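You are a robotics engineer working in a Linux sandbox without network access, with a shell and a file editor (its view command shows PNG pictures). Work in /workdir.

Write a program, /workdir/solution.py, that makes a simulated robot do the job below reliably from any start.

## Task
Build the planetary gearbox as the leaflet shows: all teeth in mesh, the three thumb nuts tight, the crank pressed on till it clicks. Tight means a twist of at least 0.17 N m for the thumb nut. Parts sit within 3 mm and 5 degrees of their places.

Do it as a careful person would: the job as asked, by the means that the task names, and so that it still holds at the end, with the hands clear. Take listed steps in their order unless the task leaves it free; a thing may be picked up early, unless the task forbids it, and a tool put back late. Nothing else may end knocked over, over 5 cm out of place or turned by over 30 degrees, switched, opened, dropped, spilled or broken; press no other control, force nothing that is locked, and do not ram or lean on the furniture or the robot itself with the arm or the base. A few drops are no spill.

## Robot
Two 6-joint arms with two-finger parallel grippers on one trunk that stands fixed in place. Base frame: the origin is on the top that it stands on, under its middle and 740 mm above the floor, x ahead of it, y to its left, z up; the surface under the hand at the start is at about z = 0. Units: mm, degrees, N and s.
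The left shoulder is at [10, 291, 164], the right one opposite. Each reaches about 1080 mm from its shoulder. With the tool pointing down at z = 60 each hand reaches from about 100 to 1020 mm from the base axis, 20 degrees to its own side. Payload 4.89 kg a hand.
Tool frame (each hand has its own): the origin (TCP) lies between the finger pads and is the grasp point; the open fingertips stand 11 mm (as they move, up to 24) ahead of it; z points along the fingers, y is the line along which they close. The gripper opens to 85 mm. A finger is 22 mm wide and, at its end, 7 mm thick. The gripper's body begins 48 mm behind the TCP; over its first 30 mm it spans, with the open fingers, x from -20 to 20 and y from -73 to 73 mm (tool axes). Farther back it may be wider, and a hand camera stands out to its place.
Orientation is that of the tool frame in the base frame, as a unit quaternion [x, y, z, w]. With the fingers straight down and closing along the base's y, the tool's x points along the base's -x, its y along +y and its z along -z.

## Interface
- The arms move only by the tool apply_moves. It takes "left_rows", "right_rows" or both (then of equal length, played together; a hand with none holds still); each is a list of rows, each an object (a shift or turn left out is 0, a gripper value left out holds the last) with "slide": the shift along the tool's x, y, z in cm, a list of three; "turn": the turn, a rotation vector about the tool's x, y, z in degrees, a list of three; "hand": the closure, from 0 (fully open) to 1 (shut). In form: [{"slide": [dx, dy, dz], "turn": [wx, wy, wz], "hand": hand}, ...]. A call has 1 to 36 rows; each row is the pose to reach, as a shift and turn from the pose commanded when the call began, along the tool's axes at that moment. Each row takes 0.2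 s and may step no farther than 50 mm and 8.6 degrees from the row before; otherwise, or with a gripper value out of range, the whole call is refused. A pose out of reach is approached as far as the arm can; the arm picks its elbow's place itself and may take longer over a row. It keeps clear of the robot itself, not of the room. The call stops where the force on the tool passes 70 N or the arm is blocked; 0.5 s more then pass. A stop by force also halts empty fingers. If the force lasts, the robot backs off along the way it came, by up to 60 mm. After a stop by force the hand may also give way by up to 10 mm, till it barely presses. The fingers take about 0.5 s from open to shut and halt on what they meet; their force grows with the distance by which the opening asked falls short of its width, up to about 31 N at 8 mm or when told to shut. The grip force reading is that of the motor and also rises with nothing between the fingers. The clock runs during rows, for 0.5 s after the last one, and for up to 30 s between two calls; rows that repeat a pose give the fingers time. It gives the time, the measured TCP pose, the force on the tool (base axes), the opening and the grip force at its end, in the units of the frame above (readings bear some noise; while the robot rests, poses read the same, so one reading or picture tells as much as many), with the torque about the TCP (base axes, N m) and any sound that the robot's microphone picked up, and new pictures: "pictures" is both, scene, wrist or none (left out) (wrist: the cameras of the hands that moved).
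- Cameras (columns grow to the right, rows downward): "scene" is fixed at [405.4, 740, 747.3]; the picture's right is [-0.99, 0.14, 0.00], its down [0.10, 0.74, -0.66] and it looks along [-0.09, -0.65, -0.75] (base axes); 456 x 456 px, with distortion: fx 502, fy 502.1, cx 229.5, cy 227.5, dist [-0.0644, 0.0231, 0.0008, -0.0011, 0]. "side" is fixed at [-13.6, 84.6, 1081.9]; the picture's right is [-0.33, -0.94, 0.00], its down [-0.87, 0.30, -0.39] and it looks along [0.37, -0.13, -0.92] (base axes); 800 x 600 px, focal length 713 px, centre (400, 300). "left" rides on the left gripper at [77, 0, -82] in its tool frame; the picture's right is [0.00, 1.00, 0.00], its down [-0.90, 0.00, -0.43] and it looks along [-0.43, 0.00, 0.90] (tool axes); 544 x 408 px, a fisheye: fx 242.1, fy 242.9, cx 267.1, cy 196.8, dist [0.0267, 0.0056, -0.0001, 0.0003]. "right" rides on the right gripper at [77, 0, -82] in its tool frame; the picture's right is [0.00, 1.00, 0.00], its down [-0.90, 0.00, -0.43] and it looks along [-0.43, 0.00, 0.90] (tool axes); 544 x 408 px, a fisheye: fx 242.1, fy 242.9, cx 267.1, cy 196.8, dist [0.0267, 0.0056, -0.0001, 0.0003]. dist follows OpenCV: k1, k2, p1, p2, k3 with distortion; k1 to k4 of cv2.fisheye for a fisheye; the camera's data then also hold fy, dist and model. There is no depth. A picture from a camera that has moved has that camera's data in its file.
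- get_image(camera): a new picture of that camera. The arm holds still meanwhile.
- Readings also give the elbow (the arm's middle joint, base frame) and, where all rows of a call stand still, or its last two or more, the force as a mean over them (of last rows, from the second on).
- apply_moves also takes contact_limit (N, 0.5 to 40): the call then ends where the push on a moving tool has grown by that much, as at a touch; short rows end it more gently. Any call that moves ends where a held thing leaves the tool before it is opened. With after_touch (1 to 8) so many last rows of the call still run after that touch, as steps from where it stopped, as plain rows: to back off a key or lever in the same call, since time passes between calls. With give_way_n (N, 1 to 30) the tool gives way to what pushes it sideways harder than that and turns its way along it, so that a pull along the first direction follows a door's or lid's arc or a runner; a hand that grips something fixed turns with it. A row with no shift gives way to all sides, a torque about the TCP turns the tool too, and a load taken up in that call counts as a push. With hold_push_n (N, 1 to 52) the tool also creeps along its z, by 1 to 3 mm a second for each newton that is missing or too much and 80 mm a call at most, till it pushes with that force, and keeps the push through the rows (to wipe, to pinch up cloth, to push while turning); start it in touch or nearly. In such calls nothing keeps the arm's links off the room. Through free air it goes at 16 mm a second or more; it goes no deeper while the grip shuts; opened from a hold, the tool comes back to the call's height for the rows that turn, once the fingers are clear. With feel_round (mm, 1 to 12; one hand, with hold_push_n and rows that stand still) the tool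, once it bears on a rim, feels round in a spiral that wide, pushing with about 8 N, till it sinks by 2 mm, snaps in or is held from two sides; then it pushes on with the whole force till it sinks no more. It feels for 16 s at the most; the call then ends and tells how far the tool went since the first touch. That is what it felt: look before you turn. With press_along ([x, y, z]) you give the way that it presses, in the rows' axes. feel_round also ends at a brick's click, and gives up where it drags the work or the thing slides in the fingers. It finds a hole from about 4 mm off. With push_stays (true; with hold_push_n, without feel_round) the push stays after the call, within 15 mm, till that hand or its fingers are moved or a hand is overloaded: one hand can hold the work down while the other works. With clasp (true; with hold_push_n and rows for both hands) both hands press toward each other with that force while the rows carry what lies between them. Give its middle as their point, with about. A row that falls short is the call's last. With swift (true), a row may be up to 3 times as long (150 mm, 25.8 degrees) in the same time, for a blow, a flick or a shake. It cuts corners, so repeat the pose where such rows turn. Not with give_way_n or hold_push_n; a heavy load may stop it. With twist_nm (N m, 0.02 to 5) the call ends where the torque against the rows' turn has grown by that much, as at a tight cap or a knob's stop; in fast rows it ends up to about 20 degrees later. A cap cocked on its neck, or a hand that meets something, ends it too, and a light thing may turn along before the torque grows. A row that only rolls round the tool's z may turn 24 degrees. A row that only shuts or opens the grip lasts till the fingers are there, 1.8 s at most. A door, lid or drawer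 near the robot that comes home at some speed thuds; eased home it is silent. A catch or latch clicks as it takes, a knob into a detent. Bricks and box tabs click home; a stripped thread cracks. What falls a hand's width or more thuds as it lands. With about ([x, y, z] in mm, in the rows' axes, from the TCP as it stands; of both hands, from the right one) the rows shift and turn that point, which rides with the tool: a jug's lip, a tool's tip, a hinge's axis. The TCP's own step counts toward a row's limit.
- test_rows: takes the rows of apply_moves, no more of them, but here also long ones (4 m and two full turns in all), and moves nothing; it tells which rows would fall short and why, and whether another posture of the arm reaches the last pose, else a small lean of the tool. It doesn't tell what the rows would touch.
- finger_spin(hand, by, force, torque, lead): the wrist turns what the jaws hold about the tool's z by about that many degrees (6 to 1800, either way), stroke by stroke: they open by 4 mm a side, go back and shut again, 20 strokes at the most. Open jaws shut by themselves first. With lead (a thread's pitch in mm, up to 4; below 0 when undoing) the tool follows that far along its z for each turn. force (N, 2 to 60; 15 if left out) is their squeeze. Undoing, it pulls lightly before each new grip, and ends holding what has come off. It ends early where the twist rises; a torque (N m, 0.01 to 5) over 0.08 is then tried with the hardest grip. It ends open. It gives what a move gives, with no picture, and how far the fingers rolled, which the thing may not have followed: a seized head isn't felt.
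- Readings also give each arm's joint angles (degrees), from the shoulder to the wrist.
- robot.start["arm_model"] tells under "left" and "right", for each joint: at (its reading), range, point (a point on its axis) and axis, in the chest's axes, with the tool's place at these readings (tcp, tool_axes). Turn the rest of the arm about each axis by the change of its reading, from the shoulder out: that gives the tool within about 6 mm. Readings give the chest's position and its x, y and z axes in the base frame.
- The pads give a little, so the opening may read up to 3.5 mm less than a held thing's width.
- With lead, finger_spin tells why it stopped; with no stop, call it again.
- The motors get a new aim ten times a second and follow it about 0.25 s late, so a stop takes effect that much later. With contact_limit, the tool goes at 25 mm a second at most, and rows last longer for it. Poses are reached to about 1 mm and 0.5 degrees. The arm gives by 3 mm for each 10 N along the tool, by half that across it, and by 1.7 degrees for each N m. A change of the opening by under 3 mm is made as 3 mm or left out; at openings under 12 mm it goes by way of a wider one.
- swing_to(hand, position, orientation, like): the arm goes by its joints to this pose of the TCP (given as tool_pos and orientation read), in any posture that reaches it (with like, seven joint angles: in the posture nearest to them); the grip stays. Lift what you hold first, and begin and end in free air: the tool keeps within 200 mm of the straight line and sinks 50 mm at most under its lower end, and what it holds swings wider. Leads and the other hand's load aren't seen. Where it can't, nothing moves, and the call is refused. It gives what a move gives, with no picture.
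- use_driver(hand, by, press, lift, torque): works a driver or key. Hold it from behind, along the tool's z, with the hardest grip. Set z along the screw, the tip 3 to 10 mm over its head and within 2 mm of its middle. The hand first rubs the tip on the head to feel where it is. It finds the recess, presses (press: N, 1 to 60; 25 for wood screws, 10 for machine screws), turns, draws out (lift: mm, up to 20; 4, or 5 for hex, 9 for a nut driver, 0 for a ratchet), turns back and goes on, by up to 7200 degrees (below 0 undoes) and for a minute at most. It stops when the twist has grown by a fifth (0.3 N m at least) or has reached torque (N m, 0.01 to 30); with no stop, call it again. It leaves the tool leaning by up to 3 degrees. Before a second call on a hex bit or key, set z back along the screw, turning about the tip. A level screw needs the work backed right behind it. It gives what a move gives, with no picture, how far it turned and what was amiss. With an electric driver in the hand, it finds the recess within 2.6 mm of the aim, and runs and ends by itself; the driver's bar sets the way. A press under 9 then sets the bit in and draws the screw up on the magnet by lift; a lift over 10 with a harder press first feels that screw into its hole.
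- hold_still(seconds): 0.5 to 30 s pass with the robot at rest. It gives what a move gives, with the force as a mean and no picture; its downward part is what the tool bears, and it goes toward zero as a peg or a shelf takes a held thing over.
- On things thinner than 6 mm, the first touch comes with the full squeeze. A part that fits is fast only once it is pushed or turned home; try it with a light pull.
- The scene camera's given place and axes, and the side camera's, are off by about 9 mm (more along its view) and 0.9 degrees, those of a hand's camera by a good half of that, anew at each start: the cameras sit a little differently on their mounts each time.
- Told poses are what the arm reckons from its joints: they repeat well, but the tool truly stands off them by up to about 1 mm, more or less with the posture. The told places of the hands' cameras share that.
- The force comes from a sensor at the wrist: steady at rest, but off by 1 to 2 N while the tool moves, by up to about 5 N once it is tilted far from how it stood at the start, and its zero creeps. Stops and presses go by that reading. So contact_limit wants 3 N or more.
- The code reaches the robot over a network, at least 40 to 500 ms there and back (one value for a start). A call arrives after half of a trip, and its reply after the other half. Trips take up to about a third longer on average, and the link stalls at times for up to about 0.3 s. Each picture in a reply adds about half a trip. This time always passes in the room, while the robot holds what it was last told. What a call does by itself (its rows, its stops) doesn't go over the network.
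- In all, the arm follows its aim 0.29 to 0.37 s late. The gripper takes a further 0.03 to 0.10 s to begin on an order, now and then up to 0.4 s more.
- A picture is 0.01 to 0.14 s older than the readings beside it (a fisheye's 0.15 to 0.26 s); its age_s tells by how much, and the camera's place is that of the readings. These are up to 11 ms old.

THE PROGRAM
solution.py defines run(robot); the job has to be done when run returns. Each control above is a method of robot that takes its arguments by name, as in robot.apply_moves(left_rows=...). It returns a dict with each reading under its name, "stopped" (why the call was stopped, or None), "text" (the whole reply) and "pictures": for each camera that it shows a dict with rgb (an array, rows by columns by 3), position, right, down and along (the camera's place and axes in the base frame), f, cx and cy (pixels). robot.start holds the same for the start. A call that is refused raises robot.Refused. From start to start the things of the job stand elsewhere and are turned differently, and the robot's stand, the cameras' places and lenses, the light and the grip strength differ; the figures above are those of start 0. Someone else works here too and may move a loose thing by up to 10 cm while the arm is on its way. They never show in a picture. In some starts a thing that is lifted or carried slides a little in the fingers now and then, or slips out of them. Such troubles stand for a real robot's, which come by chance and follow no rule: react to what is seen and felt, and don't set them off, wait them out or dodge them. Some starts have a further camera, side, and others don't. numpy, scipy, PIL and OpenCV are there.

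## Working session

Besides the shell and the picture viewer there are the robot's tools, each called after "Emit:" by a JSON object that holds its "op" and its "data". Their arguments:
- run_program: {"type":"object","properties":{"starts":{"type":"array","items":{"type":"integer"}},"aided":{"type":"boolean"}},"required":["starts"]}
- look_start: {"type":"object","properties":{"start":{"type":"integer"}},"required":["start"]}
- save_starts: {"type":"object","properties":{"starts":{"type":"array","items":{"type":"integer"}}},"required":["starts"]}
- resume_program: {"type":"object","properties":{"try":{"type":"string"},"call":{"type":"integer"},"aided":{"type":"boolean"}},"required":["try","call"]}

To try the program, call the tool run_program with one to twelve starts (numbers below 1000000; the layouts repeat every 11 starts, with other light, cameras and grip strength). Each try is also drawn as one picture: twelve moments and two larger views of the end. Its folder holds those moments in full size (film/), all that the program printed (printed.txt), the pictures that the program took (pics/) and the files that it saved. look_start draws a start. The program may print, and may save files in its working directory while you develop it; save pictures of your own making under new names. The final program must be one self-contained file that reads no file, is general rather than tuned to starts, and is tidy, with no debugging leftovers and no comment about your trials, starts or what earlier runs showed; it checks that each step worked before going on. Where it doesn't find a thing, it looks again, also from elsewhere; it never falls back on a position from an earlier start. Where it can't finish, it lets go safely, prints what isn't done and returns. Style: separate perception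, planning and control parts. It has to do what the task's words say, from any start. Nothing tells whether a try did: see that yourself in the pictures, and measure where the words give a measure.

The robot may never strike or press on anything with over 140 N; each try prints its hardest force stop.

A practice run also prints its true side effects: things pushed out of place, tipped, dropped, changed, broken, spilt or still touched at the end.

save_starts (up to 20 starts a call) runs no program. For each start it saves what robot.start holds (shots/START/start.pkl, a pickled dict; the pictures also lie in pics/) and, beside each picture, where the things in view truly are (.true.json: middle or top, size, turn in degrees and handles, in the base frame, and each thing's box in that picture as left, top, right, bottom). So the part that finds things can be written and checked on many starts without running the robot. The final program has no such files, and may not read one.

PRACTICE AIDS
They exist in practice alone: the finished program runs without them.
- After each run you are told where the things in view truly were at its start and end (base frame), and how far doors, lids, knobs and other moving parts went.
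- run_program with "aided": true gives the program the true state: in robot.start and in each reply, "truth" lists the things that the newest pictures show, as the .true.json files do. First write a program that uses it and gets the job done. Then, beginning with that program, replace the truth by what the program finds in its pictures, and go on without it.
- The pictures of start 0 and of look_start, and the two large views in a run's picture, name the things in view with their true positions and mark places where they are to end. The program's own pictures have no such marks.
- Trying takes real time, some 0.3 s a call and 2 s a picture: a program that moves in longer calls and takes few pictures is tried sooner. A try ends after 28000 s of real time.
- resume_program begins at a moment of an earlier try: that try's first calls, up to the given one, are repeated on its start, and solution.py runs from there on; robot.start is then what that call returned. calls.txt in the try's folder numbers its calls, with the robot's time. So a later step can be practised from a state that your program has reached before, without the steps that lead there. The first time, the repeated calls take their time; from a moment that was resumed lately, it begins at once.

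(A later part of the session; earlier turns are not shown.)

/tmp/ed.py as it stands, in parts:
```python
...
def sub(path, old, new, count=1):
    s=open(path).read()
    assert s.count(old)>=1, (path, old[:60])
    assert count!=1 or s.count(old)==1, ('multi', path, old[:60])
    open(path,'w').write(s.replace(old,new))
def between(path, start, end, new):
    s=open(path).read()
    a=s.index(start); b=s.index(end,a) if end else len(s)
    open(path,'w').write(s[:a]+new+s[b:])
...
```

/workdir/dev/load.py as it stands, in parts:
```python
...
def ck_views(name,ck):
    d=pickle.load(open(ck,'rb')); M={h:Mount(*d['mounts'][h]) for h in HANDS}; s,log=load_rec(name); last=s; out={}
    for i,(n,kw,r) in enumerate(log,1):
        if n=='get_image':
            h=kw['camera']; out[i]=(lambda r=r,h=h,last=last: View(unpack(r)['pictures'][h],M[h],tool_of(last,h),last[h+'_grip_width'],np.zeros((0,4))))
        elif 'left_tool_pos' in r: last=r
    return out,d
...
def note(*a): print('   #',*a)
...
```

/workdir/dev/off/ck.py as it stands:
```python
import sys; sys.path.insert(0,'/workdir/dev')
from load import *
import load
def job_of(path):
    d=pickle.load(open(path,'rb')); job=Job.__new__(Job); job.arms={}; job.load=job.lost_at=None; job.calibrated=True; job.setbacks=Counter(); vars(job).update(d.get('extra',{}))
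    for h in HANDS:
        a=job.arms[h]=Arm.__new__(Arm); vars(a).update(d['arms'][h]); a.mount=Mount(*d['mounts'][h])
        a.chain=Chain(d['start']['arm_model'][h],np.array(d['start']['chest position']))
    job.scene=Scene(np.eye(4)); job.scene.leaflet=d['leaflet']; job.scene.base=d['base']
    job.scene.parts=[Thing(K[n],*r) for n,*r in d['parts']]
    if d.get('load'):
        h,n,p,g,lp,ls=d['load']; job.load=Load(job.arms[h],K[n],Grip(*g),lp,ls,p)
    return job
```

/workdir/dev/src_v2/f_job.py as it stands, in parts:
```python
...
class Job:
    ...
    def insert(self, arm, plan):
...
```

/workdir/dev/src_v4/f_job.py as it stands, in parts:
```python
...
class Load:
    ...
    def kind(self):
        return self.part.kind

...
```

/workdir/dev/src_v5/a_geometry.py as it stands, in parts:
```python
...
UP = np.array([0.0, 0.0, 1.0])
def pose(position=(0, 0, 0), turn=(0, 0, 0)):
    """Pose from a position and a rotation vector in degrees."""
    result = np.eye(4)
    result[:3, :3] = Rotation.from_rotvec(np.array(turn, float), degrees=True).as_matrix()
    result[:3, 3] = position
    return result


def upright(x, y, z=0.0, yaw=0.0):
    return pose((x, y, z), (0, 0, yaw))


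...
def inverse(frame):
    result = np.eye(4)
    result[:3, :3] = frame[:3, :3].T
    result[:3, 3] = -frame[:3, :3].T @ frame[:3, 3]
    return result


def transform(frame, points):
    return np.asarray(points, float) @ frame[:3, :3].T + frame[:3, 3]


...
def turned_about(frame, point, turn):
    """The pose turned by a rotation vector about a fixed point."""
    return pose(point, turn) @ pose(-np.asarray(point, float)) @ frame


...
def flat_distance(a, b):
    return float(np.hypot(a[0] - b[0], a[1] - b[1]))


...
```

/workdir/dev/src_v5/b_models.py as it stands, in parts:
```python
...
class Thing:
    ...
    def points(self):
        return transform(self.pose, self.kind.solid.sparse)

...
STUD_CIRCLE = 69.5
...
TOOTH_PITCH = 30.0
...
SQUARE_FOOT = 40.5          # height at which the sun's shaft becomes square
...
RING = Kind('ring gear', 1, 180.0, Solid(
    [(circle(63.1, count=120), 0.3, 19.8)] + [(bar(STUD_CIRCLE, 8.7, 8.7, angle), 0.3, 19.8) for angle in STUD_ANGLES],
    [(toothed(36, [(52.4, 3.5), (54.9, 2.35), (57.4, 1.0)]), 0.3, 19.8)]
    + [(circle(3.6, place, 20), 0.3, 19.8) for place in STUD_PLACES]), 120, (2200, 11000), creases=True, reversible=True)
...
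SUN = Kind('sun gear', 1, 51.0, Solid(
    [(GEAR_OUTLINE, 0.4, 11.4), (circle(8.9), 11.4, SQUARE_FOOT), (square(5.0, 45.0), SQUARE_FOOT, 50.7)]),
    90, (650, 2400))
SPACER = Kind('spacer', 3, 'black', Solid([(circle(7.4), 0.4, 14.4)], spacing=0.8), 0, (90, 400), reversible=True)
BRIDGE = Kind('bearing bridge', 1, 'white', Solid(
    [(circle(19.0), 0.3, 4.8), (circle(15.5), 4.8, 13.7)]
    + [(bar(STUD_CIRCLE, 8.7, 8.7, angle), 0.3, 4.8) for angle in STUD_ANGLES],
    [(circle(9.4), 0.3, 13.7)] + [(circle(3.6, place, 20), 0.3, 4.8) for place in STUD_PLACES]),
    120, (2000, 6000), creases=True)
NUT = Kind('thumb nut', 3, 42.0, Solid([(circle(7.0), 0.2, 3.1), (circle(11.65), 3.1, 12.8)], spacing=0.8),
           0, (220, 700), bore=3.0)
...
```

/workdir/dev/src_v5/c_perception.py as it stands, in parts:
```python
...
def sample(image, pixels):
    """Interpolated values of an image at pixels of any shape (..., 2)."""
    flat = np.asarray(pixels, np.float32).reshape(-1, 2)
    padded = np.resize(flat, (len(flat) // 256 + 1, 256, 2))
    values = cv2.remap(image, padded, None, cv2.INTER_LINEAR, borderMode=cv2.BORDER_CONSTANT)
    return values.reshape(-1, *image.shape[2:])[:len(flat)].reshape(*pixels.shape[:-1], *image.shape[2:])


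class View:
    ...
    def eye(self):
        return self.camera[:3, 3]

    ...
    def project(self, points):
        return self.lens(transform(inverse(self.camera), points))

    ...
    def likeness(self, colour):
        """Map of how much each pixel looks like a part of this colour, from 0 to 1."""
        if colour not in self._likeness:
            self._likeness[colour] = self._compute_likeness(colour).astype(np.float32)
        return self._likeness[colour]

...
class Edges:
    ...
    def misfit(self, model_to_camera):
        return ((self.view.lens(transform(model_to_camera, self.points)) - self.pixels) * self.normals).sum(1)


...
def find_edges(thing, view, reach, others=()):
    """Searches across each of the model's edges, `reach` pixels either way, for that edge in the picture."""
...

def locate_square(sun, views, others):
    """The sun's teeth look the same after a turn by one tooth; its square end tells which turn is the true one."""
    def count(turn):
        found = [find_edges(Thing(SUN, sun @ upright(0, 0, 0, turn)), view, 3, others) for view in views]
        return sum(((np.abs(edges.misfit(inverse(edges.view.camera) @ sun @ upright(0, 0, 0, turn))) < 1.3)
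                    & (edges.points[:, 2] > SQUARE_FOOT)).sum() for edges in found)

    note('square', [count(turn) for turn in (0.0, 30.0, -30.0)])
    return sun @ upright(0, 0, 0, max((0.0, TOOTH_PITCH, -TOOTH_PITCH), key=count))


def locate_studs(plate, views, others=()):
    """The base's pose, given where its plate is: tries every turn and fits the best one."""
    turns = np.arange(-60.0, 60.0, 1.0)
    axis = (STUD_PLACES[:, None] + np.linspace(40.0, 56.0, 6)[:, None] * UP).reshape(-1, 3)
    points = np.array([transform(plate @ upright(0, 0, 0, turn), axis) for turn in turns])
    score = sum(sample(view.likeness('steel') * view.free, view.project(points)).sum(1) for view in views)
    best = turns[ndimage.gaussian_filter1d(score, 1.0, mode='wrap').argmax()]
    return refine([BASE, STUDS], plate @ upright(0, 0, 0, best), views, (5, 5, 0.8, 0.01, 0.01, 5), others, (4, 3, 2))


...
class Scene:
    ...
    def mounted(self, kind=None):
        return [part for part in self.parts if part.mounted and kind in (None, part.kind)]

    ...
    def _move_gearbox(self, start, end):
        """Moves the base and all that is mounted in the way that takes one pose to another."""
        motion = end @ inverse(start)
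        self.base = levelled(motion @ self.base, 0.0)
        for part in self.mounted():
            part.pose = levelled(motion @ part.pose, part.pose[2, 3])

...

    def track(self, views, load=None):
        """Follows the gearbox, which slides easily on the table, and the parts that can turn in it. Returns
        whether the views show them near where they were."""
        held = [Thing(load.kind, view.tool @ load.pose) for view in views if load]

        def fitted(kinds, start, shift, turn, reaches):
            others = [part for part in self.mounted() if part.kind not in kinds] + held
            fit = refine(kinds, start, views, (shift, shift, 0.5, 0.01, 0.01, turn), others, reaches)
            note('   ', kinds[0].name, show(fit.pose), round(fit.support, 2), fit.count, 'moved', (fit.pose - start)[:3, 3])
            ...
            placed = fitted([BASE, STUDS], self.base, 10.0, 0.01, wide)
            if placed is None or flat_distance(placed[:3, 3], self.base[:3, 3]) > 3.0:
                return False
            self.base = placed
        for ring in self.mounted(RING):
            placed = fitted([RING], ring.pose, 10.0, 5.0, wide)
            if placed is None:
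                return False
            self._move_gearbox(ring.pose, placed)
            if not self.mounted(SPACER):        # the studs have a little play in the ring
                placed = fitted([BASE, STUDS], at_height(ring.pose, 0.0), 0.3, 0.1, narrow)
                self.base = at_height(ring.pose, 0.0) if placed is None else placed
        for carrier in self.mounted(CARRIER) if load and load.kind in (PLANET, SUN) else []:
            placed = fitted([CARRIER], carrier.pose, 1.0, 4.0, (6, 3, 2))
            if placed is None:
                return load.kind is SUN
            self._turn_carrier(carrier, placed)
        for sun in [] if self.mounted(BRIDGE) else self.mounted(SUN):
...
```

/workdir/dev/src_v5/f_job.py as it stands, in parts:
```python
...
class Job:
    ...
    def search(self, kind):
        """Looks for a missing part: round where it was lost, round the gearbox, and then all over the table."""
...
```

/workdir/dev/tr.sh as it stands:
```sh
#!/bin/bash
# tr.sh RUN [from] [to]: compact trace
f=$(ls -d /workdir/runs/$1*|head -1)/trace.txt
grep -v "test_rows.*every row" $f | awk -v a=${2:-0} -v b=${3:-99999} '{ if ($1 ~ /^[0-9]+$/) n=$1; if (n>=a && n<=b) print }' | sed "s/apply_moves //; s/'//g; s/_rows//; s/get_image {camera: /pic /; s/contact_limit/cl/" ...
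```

```bash
cd /workdir && cat > dev/off/swing.py <<'EOF'
import re,sys,glob
for run in sorted(glob.glob('/workdir/runs/'+sys.argv[1]+'*')):
    L=open(run+'/trace.txt').read().split('\n'); last=None; first=None; out=[]; pend=None
    for l in L:
        m=re.search(r'#\s+ring gear \[\s*(\S+)\s+(\S+)\s+(\S+?)\s*\] yaw (\S+) tilt \S+ (\S+)',l)
        if m and float(m[5])>0.5:
            cur=tuple(float(m[i]) for i in (1,2,4))
            if first is None: first=cur
            if pend: out.append('%.1f/%.1f°(%s)'%(((cur[0]-last[0])**2+(cur[1]-last[1])**2)**.5,cur[2]-last[2],m[5])); pend=None
            last=cur
        if 'finger_spin' in l and 'torque asked' in l: pend=1
    print(run[-12:],out,'total %.1f mm %.1f°'%(((last[0]-first[0])**2+(last[1]-first[1])**2)**.5,last[2]-first[2]))
EOF
python dev/off/swing.py 022; python dev/off/swing.py 021; grep -h "torque asked" runs/022_start111/trace.txt runs/022_start110/trace.txt | cut -c1-420
```

```text
022_start110 ['11.2/-10.3°(0.64)', '1.6/-0.1°(0.75)', '1.0/-0.1°(0.68)'] total 11.4 mm -9.7°
022_start111 ['9.4/1.6°(0.63)'] total 9.0 mm 1.3°
022_start112 ['1.7/-2.6°(0.8)', '3.1/-2.5°(0.79)', '2.2/-1.6°(0.9)'] total 3.7 mm -6.0°
022_start113 ['0.1/-0.9°(0.78)', '0.9/-0.4°(0.82)', '0.6/-0.2°(0.73)'] total 4.8 mm 1.0°
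022_start114 ['4.7/-4.2°(0.67)', '0.8/-0.7°(0.73)', '0.8/-0.4°(0.72)'] total 5.3 mm -6.2°
022_start115 ['5.0/-4.4°(0.78)', '0.9/-0.7°(0.8)', '0.5/-0.1°(0.82)'] total 2.7 mm -4.9°
022_start116 ['1.4/-0.4°(0.82)', '0.4/-0.1°(0.86)', '0.9/-0.1°(0.77)'] total 2.5 mm -1.2°
022_start117 ['1.0/0.1°(0.78)', '1.3/-0.1°(0.82)', '0.9/-0.1°(0.79)'] total 3.8 mm -0.9°
022_start118 ['0.6/0.2°(0.86)', '0.6/0.1°(0.78)', '0.8/-0.1°(0.76)'] total 4.7 mm -0.6°
022_start119 ['0.8/-0.5°(0.77)', '1.0/0.1°(0.75)'] total 3.8 mm -1.0°
022_start120 ['1.2/-0.3°(0.8)', '1.4/-0.3°(0.71)', '0.5/-0.2°(0.78)'] total 9.5 mm 0.8°
s/021_start0 ['3.2/-2.0°(0.73)', '0.1/-0.1°(0.78)', '1.6/-0.6°(0.8)', '0.4/0.2°(0.81)', '0.4/0.0°(0.82)', '0.2/0.1°(0.82)', '0.7/-0.2°(0.82)', '0.8/-1.0°(0.83)', '0.8/-1.4°(0.8)', '0.8/-1.0°(0.81)', '1.1/-0.9°(0.81)', '0.3/-0.5°(0.82)', '1.1/-1.4°(0.8)', '0.9/-1.4°(0.81)', '0.7/-1.0°(0.83)', '0.5/-0.9°(0.82)', '1.0/-1.2°(0.84)', '0.8/-1.3°(0.82)', '1.7/-3.1°(0.79)', '0.6/-0.9°(0.81)', '0.5/-0.2°(0.81)', '0.3/-0.4°(0.82)', '0.6/-0.5°(0.79)', '0.7/-0.6°(0.8)', '0.3/-0.4°(0.79)', '0.6/-0.9°(0.81)', '1.1/-1.3°(0.79)', '0.3/-0.0°(0.81)', '0.5/-0.5°(0.81)', '0.3/-0.7°(0.8)', '0.7/-0.3°(0.8)', '0.6/-0.5°(0.8)', '0.6/-1.0°(0.79)', '0.6/-0.8°(0.8)', '1.0/-1.0°(0.81)', '0.5/-0.4°(0.79)', '0.6/-0.7°(0.8)', '0.4/-0.1°(0.8)'] total 19.4 mm -29.2°
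s/021_start1 [] total 0.3 mm 0.2°
s/021_start2 [] total 0.7 mm 0.6°
s/021_start3 ['1.8/-1.1°(0.79)', '0.3/-0.9°(0.78)', '6.6/-5.7°(0.73)', '1.9/-2.2°(0.78)', '1.8/-2.3°(0.76)'] total 13.4 mm -11.7°
s/021_start4 ['1.2/-0.8°(0.77)', '0.8/-0.5°(0.82)', '2.0/-2.5°(0.74)', '0.4/0.2°(0.77)', '0.9/-0.3°(0.83)', '0.5/0.3°(0.82)', '1.0/-1.3°(0.79)'] total 0.8 mm -5.4°
374 finger_spin {'hand': 'left', 'by': 1080.0, 'torque': 0.23, 'lead': 1.0} t=774.3 p=[366.5, 103.4, 77.6] F=[-1.4, -0.6, -0.2] M=[0.09, -0.18, -0.01] w=34.8 g=0.1 STOP the twist at the wrist rose to the torque asked for fingers rolled: 721.0 | strokes: 7 | stopped: the twist at the wrist rose to the torque asked for
435 finger_spin {'hand': 'left', 'by': 1080.0, 'torque': 0.23, 'lead': 1.0} t=897.6 p=[280.9, 30.4, 77.8] F=[0.6, -0.6, -0.1] M=[0.07, 0.09, 0.0] w=36.0 g=0.1 STOP the twist at the wrist rose to the torque asked for fingers rolled: 781.0 | strokes: 7 | stopped: the twist at the wrist rose to the torque asked for
476 finger_spin {'hand': 'right', 'by': 1080.0, 'torque': 0.23, 'lead': 1.0} t=1106.7 p=[306.3, -91.9, 77.3] F=[0.2, -0.4, -0.8] M=[0.07, 0.02, 0.03] w=35.6 g=0.1 STOP the twist at the wrist rose to the torque asked for fingers rolled: 723.0 | strokes: 6 | stopped: the twist at the wrist rose to the torque asked for
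540 finger_spin {'hand': 'right', 'by': 1080.0, 'torque': 0.23, 'lead': 1.0} t=1358.9 p=[191.6, -53.5, 76.1] F=[0.6, -0.2, -0.7] M=[0.05, 0.08, 0.01] w=36.0 g=0.1 STOP the twist at the wrist rose to the torque asked for fingers rolled: 771.0 | strokes: 7 | stopped: the twist at the wrist rose to the torque asked forTraceback (most recent call last):
  File "/workdir/dev/off/swing.py", line 12, in <module>
    print(run[-12:],out,'total %.1f mm %.1f°'%(((last[0]-first[0])**2+(last[1]-first[1])**2)**.5,last[2]-first[2]))
                                                 ~~~~^^^
TypeError: 'NoneType' object is not subscriptable
```

```bash
cd /workdir && cat > dev/off/tooth.py <<'EOF'
import sys,re; sys.path.insert(0,'/workdir/dev/off')
from ck import *
def scores(scene,views,turns):
    ring=scene.mounted(RING)[0]; c=ring.pose[:3,3]; out=[]
    things=[(t.kind.colour,t.points[np.linalg.norm(t.points[:,:2]-c[:2],axis=1)>(66 if t.kind is RING else 25)]) for t in scene.mounted() if t.kind in (RING,BRIDGE,NUT)]
    n=sum(len(p) for _,p in things)*len(views)
    for turn in turns:
        F=turned_about(np.eye(4),c,turn*UP)
        out.append(sum(sample(v.likeness(col)*v.free,v.project(transform(F,p))).sum() for col,p in things for v in views)/n)
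    return np.array(out)
res=[]
for run in sorted(glob.glob('/workdir/runs/022_start*')):
    name=run.split('/')[-1]; cks=sorted(int(re.findall(r'ck(\d+)',f)[0]) for f in glob.glob(run+'/ck*.pkl'))
    V,_=ck_views(name,f'{run}/ck{cks[-1]}.pkl'); pic=None
    for l in open(run+'/trace.txt'):
        m=re.match(r'(\d+) get_image',l)
        if m: pic=int(m[1])
        m=re.search(r'#\s+ring gear \[\s*(\S+)\s+(\S+)\s+(\S+?)\s*\] yaw (\S+) tilt \S+ (\S+)',l)
        if m and float(m[5])>0.5 and not (name.endswith('111') and pic>388):
            job=job_of(f'{run}/ck{max(c for c in cks if c<pic)}.pkl'); sc=job.scene
            if not sc.mounted(RING): continue
            sc._move_gearbox(sc.mounted(RING)[0].pose,upright(float(m[1]),float(m[2]),10,float(m[4])))
            s=scores(sc,[V[pic]()],(0,10,-10,20,-20)); res.append((s[0]-s[1:].max(),name,pic,len(sc.mounted()),s))
res.sort(key=lambda r:r[0])
for r in res[:16]: print(r[1:],round(r[0],2))
print(len(res),np.percentile([r[0] for r in res],[1,5,25,50,75]))
for n in range(1,15): print(n,np.percentile([r[0] for r in res if r[3]==n],[0,10,50,100]))
EOF
time python dev/off/tooth.py
```

```text
('022_start111', 379, 11, array([0.32, 0.11, 0.55, 0.06, 0.31], dtype=float32)) -0.23
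('022_start111', 388, 10, array([0.25, 0.08, 0.43, 0.03, 0.27], dtype=float32)) -0.18
('022_start114', 267, 1, array([0.04, 0.08, 0.08, 0.11, 0.13], dtype=float32)) -0.09
('022_start119', 102, 1, array([0.09, 0.13, 0.05, 0.12, 0.11], dtype=float32)) -0.03
('022_start116', 255, 6, array([0.41, 0.14, 0.44, 0.04, 0.31], dtype=float32)) -0.03
('022_start110', 136, 1, array([0.11, 0.12, 0.1 , 0.11, 0.12], dtype=float32)) -0.01
('022_start118', 498, 11, array([0.14, 0.07, 0.1 , 0.02, 0.14], dtype=float32)) -0.01
('022_start113', 128, 1, array([0.17, 0.15, 0.14, 0.13, 0.13], dtype=float32)) 0.02
('022_start116', 340, 10, array([0.27, 0.25, 0.13, 0.21, 0.06], dtype=float32)) 0.02
('022_start116', 334, 10, array([0.16, 0.11, 0.08, 0.14, 0.02], dtype=float32)) 0.02
('022_start114', 469, 9, array([0.23, 0.2 , 0.06, 0.2 , 0.01], dtype=float32)) 0.02
('022_start118', 504, 11, array([0.22, 0.11, 0.19, 0.03, 0.18], dtype=float32)) 0.03
('022_start113', 308, 6, array([0.49, 0.18, 0.46, 0.03, 0.31], dtype=float32)) 0.03
('022_start117', 417, 11, array([0.21, 0.11, 0.17, 0.03, 0.14], dtype=float32)) 0.04
('022_start116', 318, 9, array([0.18, 0.13, 0.08, 0.14, 0.02], dtype=float32)) 0.04
('022_start111', 353, 10, array([0.25, 0.2 , 0.11, 0.07, 0.04], dtype=float32)) 0.04
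552 [-0.01  0.06  0.16  0.22  0.28]
1 [-0.09  0.02  0.4   0.45]
2 [0.11 0.23 0.32 0.47]
3 [0.18 0.23 0.33 0.45]
4 [0.19 0.22 0.28 0.46]
5 [0.13 0.19 0.28 0.46]
6 [-0.03  0.08  0.28  0.43]
7 [0.09 0.11 0.21 0.39]
8 [0.05 0.1  0.2  0.31]
9 [0.02 0.05 0.09 0.18]
10 [-0.18  0.04  0.15  0.3 ]
11 [-0.23  0.1   0.19  0.29]
12 [0.04 0.1  0.22 0.29]
13 [0.09 0.14 0.2  0.28]
14 [0.14 0.15 0.19 0.27]
real	0m38.011s
user	0m37.755s
sys	0m0.689s
```

```bash
cd /workdir && cat > dev/off/tooth2.py <<'EOF'
import sys,re; sys.path.insert(0,'/workdir/dev/off')
from ck import *
def scores(scene,views,turns):
    ring=scene.mounted(RING)[0]; c=ring.pose[:3,3]; out=[]
    for turn in turns:
        F=turned_about(np.eye(4),c,turn*UP); n=0
        things=[Thing(t.kind,F@t.pose) for t in scene.mounted() if t.kind in (RING,BRIDGE,NUT,SPACER)]
        for t in things:
            if t.kind is SPACER: continue
            for v in views:
                e=find_edges(t,v,2,[o for o in things if o is not t])
                ok=np.abs(e.misfit(inverse(v.camera)@t.pose))<1.0
                n+=int((ok&(np.linalg.norm(transform(t.pose,e.points)[:,:2]-c[:2],axis=1)>(64.5 if t.kind is RING else 22))).sum())
        out.append(n)
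    return np.array(out)
res=[]
for run in sorted(glob.glob('/workdir/runs/022_start*')):
    name=run.split('/')[-1]; cks=sorted(int(re.findall(r'ck(\d+)',f)[0]) for f in glob.glob(run+'/ck*.pkl'))
    V,_=ck_views(name,f'{run}/ck{cks[-1]}.pkl'); pic=None
    for l in open(run+'/trace.txt'):
        m=re.match(r'(\d+) get_image',l)
        if m: pic=int(m[1])
        m=re.search(r'#\s+ring gear \[\s*(\S+)\s+(\S+)\s+(\S+?)\s*\] yaw (\S+) tilt \S+ (\S+)',l)
        if m and float(m[5])>0.5 and not (name.endswith('111') and pic>388) and name[-1] in '01468':
            job=job_of(f'{run}/ck{max(c for c in cks if c<pic)}.pkl'); sc=job.scene
            if not sc.mounted(RING): continue
            sc._move_gearbox(sc.mounted(RING)[0].pose,upright(float(m[1]),float(m[2]),10,float(m[4])))
            s=scores(sc,[V[pic]()],(0,10,-10,20,-20)); res.append((s[0]-s[1:].max(),name,pic,len(sc.mounted()),s))
res.sort(key=lambda r:r[0])
for r in res[:16]: print(r[1:],round(r[0],2))
print(len(res),np.percentile([r[0] for r in res],[1,5,25,50,75]))
for n in range(1,15): print(n,np.percentile([r[0] for r in res if r[3]==n],[0,10,50,100]))
EOF
time python dev/off/tooth2.py
```

```text
('022_start111', 379, 11, array([ 91,  36, 313,  39,  62])) -222
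('022_start111', 388, 10, array([ 32,  35, 189,  35,  72])) -157
('022_start114', 267, 1, array([0, 1, 2, 1, 2])) -2
('022_start114', 466, 9, array([22, 12,  7,  4,  6])) 10
('022_start110', 136, 1, array([15,  2,  0,  2,  4])) 11
('022_start114', 474, 9, array([17,  0,  0,  2,  2])) 15
('022_start116', 310, 9, array([24,  8,  3,  8,  5])) 16
('022_start118', 410, 9, array([19,  1,  2,  3,  0])) 16
('022_start110', 391, 9, array([27,  0,  5, 10,  7])) 17
('022_start111', 328, 9, array([23,  6,  4,  2,  4])) 17
('022_start118', 405, 9, array([20,  1,  3,  0,  2])) 17
('022_start114', 469, 9, array([26,  1,  0,  5,  1])) 21
('022_start118', 402, 9, array([32,  6,  7,  6,  8])) 24
('022_start116', 131, 1, array([50, 20,  9,  3,  2])) 30
('022_start116', 297, 8, array([48,  6, 18,  8,  2])) 30
('022_start120', 392, 9, array([37,  1,  2,  6,  5])) 31
298 [  9.64  30.85  87.25 125.5  286.5 ]
1 [ -2.   24.3 111.  133. ]
2 [ 73.   77.1  94.  131. ]
3 [ 73.   79.3 113.  136. ]
4 [ 65.   92.8 115.  136. ]
5 [ 71.   86.4 101.5 142. ]
6 [ 42.   68.5  93.5 142. ]
7 [ 43.   59.6  89.5 126. ]
8 [30.  37.1 53.  82. ]
9 [10.  15.7 27.5 44. ]
10 [-157.    88.4  219.   377. ]
11 [-222.   158.2  285.   398. ]
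12 [188.  259.9 318.  556. ]
13 [181.  211.  319.5 530. ]
14 [205.  244.6 378.  472. ]
real	1m15.171s
user	1m15.043s
sys	0m0.460s
```

```bash
cd /workdir && grep -n "=====\|SETBACK" runs/022_start119/trace.txt | cut -c1-150 | tail -24; W=210 dev/tr.sh 022_start111 400 412 | head -30
```

```text
543:   # ===== (8, 0) spacer checkpoint 345
581:   # ===== (9, 0) bearing bridge checkpoint 367
618:   # ===== (10, 0) thumb nut checkpoint 388
653:   # ===== (11, 0) thumb nut checkpoint 410
677:   # ===== (11, 1) thumb nut checkpoint 427
712:   # ===== (12, 1) thumb nut checkpoint 449
736:   # ===== (12, 2) thumb nut checkpoint 466
753:   # SETBACK the right arm has no clear path checkpoint 475 
755:   # ===== (12, 2) thumb nut checkpoint 476
762:   # SETBACK the right arm has no clear path checkpoint 479 
764:   # ===== (12, 2) thumb nut checkpoint 480
771:   # SETBACK the right arm has no clear path checkpoint 483 
773:   # ===== (12, 2) thumb nut checkpoint 484
780:   # SETBACK the right arm has no clear path checkpoint 487 
782:   # ===== (12, 2) thumb nut checkpoint 488
789:   # SETBACK the right arm has no clear path checkpoint 491 
791:   # ===== (12, 2) thumb nut checkpoint 492
798:   # SETBACK the right arm has no clear path checkpoint 495 
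800:   # ===== (12, 2) thumb nut checkpoint 496
807:   # SETBACK the right arm has no clear path checkpoint 499 
809:   # ===== (12, 2) thumb nut checkpoint 500
816:   # SETBACK the right arm has no clear path checkpoint 503 
818:   # ===== (12, 2) thumb nut checkpoint 504
825:   # SETBACK the right arm has no clear path checkpoint 507 
400 pic left}  
   # top fit [366.38 102.82  49.97] yaw 6.75 tilt 3.09 0.92 101
   # plan thumb nut left False part [366.38 102.82  49.97] yaw 6.75 tilt 3.09 pick yaw -113 tilt 3 goal [439.99  19.98   0.  ] yaw 6.78 tilt 0.00 tilt 0
402 {left: 4} t=840.5 p=[366.5, 101.6, 121.1] F=[-1.3, -1.2, -0.1] M=[0.17, -0.17, 0.0] w=34.8 g=0.1  
403 pic left}  
   # both fit [366.27 102.94  50.45] yaw 6.75 tilt 3.09 0.9 202 close 0.89 101
404 {left: 12, cl: 6.0} t=844.2 p=[367.0, 101.6, 76.0] F=[-1.4, -1.0, -0.4] M=[0.14, -0.17, 0.02] w=34.8 g=0.1  
405 {left: 1} t=845.4 p=[366.5, 101.8, 76.0] F=[-3.2, 0.5, 0.4] M=[0.18, -0.14, -0.03] w=23.3 g=37.5  
406 pic left}  
   # gripped 23.3 23.5 seen [-0.65 -0.29 -0.18] [-0.01  0.04  0.01] 0.98 43 apart 0.7
407 {left: 6} t=847.8 p=[366.5, 101.8, 121.4] F=[-1.4, -1.1, -7.8] M=[0.08, -0.54, -0.03] w=24.1 g=37.6  
409 {left: 8} t=850.5 p=[441.2, 19.3, 77.8] F=[-2.9, 3.3, 14.4] M=[0.23, -0.1, 0.0] w=22.9 g=37.4  
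410 {left: 12, cl: 5.0} t=851.7 p=[441.1, 19.0, 77.1] F=[0.2, -0.3, -3.7] M=[0.09, -0.43, 0.0] w=22.9 g=37.4 STOP row 2 (left hand): TOUCH 
411 {left: 1} t=852.9 p=[439.9, 19.1, 77.4] F=[-1.2, -1.0, -0.4] M=[0.13, -0.15, 0.0] w=35.9 g=0.0  
412 {left: 6} t=854.9 p=[439.8, 18.9, 122.7] F=[-1.2, -0.9, -0.8] M=[0.13, -0.14, -0.01] w=35.9 g=0.1  
   # ===== (10, 0) thumb nut checkpoint 412
```

```bash
cd /workdir && W=220 dev/tr.sh 022_start119 466 480; grep -n "nut" runs/022_start119/trace.txt | grep "new\|gone" | cut -c1-160; grep -h "gripped" -A1 runs/022_start110/trace.txt | grep -o "F=\[[^]]*\] M" | tr '\n' ' '
```

```text
466 pic right}  
   #     ring gear [278.25 -49.23  10.08] yaw 43.87 tilt 0.00 0.75 789 moved [0.98 0.24 0.08]
   # seated thumb nut [-0.09  0.03 -2.07] -0.2 0.94 116
   # ===== (12, 2) thumb nut checkpoint 466
   # plan thumb nut right False part [ 175.49 -407.91   -0.  ] yaw -5.51 tilt 0.00 pick yaw -171 tilt 35 goal [ 340.   -420.02    0.  ] yaw 39.49 tilt 0.00 tilt 35
468 {right: 17} t=1112.2 p=[256.0, -340.2, 88.4] F=[-0.6, 0.4, 0.7] M=[-0.06, -0.08, -0.01] w=34.8 g=0.0  
469 pic right}  
   # top fit [ 176.51 -406.21    0.  ] yaw -11.88 tilt 0.00 0.94 104
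   # plan thumb nut right False part [ 176.51 -406.21    0.  ] yaw -11.88 tilt 0.00 pick yaw 18 tilt 40 goal [ 339.98 -420.01    0.  ] yaw -11.88 tilt 0.00 tilt 40
471 {right: 5} t=1118.2 p=[277.5, -373.4, 87.6] F=[-0.3, 1.1, -0.3] M=[-0.15, -0.02, -0.02] w=34.8 g=0.2  
472 pic right}  
   # top fit [ 176.45 -406.26    0.  ] yaw 0.12 tilt 0.00 0.88 97
   # plan thumb nut right False part [ 176.45 -406.26    0.  ] yaw 0.12 tilt 0.00 pick yaw -165 tilt 35 goal [ 340.   -420.02    0.  ] yaw 45.12 tilt 0.00 tilt 35
474 {right: 6} t=1124.4 p=[251.6, -331.6, 87.7] F=[-0.5, -0.1, 0.2] M=[0.02, -0.09, 0.0] w=34.8 g=0.0  
475 pic right}  
   # top fit [ 176.4  -406.32    0.  ] yaw 0.76 tilt 0.00 0.93 104
   # plan thumb nut right False part [ 176.4  -406.32    0.  ] yaw 0.76 tilt 0.00 pick yaw -164 tilt 35 goal [ 340.   -420.02    0.  ] yaw 45.76 tilt 0.00 tilt 35
   # SETBACK the right arm has no clear path checkpoint 475 
476 {right: 5} t=1130.6 p=[251.2, -331.6, 119.9] F=[-0.4, 0.4, -0.4] M=[-0.05, -0.07, -0.03] w=34.8 g=0.0  
   # ===== (12, 2) thumb nut checkpoint 476
   # plan thumb nut right False part [ 176.4  -406.32    0.  ] yaw 0.76 tilt 0.00 pick yaw -164 tilt 35 goal [ 340.   -420.02    0.  ] yaw 45.76 tilt 0.00 tilt 35
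478 {right: 3} t=1135.0 p=[250.0, -330.4, 87.9] F=[-0.2, 0.3, 0.3] M=[-0.04, -0.03, 0.0] w=34.8 g=0.1  
479 pic right}  
   # top fit [ 176.28 -406.34    0.  ] yaw -2.62 tilt 0.00 1.0 111
   # plan thumb nut right False part [ 176.28 -406.34    0.  ] yaw -2.62 tilt 0.00 pick yaw -168 tilt 35 goal [ 340.   -420.02    0.  ] yaw 42.38 tilt 0.00 tilt 35
   # SETBACK the right arm has no clear path checkpoint 479 
480 {right: 5} t=1140.9 p=[250.4, -330.2, 119.5] F=[-0.6, -0.3, -0.4] M=[0.04, -0.11, -0.04] w=34.8 g=0.0  
   # ===== (12, 2) thumb nut checkpoint 480
   # plan thumb nut right False part [ 176.28 -406.34    0.  ] yaw -2.62 tilt 0.00 pick yaw -168 tilt 35 goal [ 340.   -420.02    0.  ] yaw 42.38 tilt 0.00 tilt 35
77:   # new thumb nut [ 271.42 -191.14   -0.  ] yaw -0.56 tilt 0.00 1.0 3
78:   # new thumb nut [ 219.33 -216.12   -0.  ] yaw -0.18 tilt 0.00 1.0 2
79:   # new thumb nut [ 175.49 -407.91   -0.  ] yaw -5.51 tilt 0.00 1.0 1
F=[0.2, -0.4, -1.1] M F=[0.3, -0.1, 0.0] M F=[0.9, -0.9, -0.4] M F=[0.8, -0.3, -0.5] M F=[0.5, 0.1, -0.5] M F=[0.5, -1.1, -0.3] M F=[0.5, -0.2, -0.5] M F=[-0.3, -0.4, -0.4] M F=[0.4, 0.1, -0.9] M F=[0.2, 0.1, -0.2] M F=[0.6, 0.3, -0.3] M F=[0.2, 0.4, -0.5] M F=[0.4, 0.2, -0.8] M F=[0.1, -0.1, -0.9] M F=[0.7, -0.6, -0.7] M F=[0.1, -0.4, -1.6] M F=[0.3, -0.8, -1.7] M F=[0.3, -0.5, -1.5] M F=[1.6, -0.3, 0.0] M F=[0.4, -0.3, -1.2] M 
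```

```bash
cd /workdir && cat > /tmp/e1.py <<'EOF'
exec(open('/workdir/dev/ed.py').read())
# ---- perception
between(C,'def locate_square(','def locate_studs(','''def borne_out(thing, views, others):
    """The points on a thing's edges at which the views show an edge."""
    found = [find_edges(thing, view, 2, others) for view in views]
    return transform(thing.pose, np.vstack([edges.points[np.abs(edges.misfit(inverse(edges.view.camera) @ thing.pose)) < 1.2]
                                            for edges in found]))


def locate_square(sun, views, others):
    """The sun's teeth look the same after a turn by one tooth; its square end tells which turn is the true one."""
    def count(frame):
        return (borne_out(Thing(SUN, frame), views, others)[:, 2] > sun[2, 3] + SQUARE_FOOT).sum()

    note('square', [count(sun @ upright(0, 0, 0, turn)) for turn in (0.0, 30.0, -30.0)])
    return max((sun @ upright(0, 0, 0, turn) for turn in (0.0, TOOTH_PITCH, -TOOTH_PITCH)), key=count)


''')
sub(C,'''    def track(self, views, load=None):''','''    def _settle_teeth(self, views, held, most):
        """The ring's teeth look the same after a turn by one of them; the things round its lugs tell by how many
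        the gearbox is turned, up to `most` either way."""
        ring = self.mounted(RING)[0]

        def count(teeth):
            turn = turned_about(np.eye(4), ring.pose[:3, 3], teeth * RING_PITCH * UP)
            things = [Thing(part.kind, turn @ part.pose) for part in self.mounted() if part.kind in (RING, BRIDGE, NUT)]
            points = np.vstack([borne_out(thing, views, [other for other in things if other is not thing] + held)
                                for thing in things])
            return (np.linalg.norm(points[:, :2] - ring.pose[:2, 3], axis=1) > STUD_CIRCLE - 5.0).sum() + 25 * (teeth == 0)

        teeth = max(range(-most, most + 1), key=count)
        note('   teeth', teeth)
        self._move_gearbox(ring.pose, ring.pose @ upright(0, 0, 0, teeth * RING_PITCH))

    def track(self, views, load=None):''')
sub(C,'''            self._move_gearbox(ring.pose, placed)
            if not self.mounted(SPACER): ''','''            moved = flat_distance(ring.pose[:3, 3], placed[:3, 3])
            self._move_gearbox(ring.pose, placed)
            if moved > 2.0:
                self._settle_teeth(views, held, 2)
                return False
            if not self.mounted(SPACER): ''')
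EOF
grep -n "A,\|A *=" dev/ed.py | head; cat dev/ed.py; cat dev/lay.py | head -30
```

```text
11:A,B,C,D,E,F=['/workdir/dev/src/'+n+'.py' for n in ('a_geometry','b_models','c_perception','d_planning','e_control','f_job')]
import re
def sub(path, old, new, count=1):
    s=open(path).read()
    assert s.count(old)>=1, (path, old[:60])
    assert count!=1 or s.count(old)==1, ('multi', path, old[:60])
    open(path,'w').write(s.replace(old,new))
def between(path, start, end, new):
    s=open(path).read()
    a=s.index(start); b=s.index(end,a) if end else len(s)
    open(path,'w').write(s[:a]+new+s[b:])
A,B,C,D,E,F=['/workdir/dev/src/'+n+'.py' for n in ('a_geometry','b_models','c_perception','d_planning','e_control','f_job')]
import json,glob,numpy as np,pickle
def truth(k): 
    f=sorted(glob.glob(f'/workdir/shots/{k}/pics/*.true.json'))[0]
    return json.load(open(f))['things']
if __name__=='__main__':
  import cv2
  ims=[]
  for k in range(11):
    im=np.full((340,560,3),255,np.uint8)
    def px(x,y): return int(280-y*.45),int(325-x*.45)
    for s in (1,-1):
        cv2.circle(im,px(60,420*s),int(75*.45),(0,0,0),1); cv2.circle(im,px(60,420*s),int(258*.45),(200,200,200),1)
    cv2.circle(im,px(0,0),20,(0,0,0),1)
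    s=pickle.load(open(f'shots/{k}/start.pkl','rb'))
    for h in('left','right'): cv2.drawMarker(im,px(*s[h+'_tool_pos'][:2]),(255,0,255),0,8)
    col={'gearbox base':(40,40,40),'ring gear':(128,128,0),'planet carrier':(160,40,110),'planet gear':(0,120,255),'sun gear':(0,220,220),'spacer':(0,0,0),'bearing bridge':(170,170,170),'thumb nut':(0,130,170),'crank':(0,0,255)}
    for t in truth(k):
        c=t['centre']
        if 'leaf' in t['name']:
            cv2.polylines(im,[np.array([px(*p) for p in cv2.boxPoints(((c[0],c[1]),(420,193),t['yaw']))])],True,(0,150,0),1)
        else: cv2.circle(im,px(*c[:2]),int(max(t['size'][:2])*.45/2),col[t['name']],2 if t['size'][0]>70 else -1)
    cv2.putText(im,str(k),(5,20),0,.7,(0,0,0),2); cv2.rectangle(im,(0,0),(559,339),(0,0,0),1)
    ims.append(im)
  ims.append(ims[0]*0)
  cv2.imwrite('dev/v/lay.png',np.vstack([np.hstack(ims[i:i+3]) for i in range(0,12,3)]))
```

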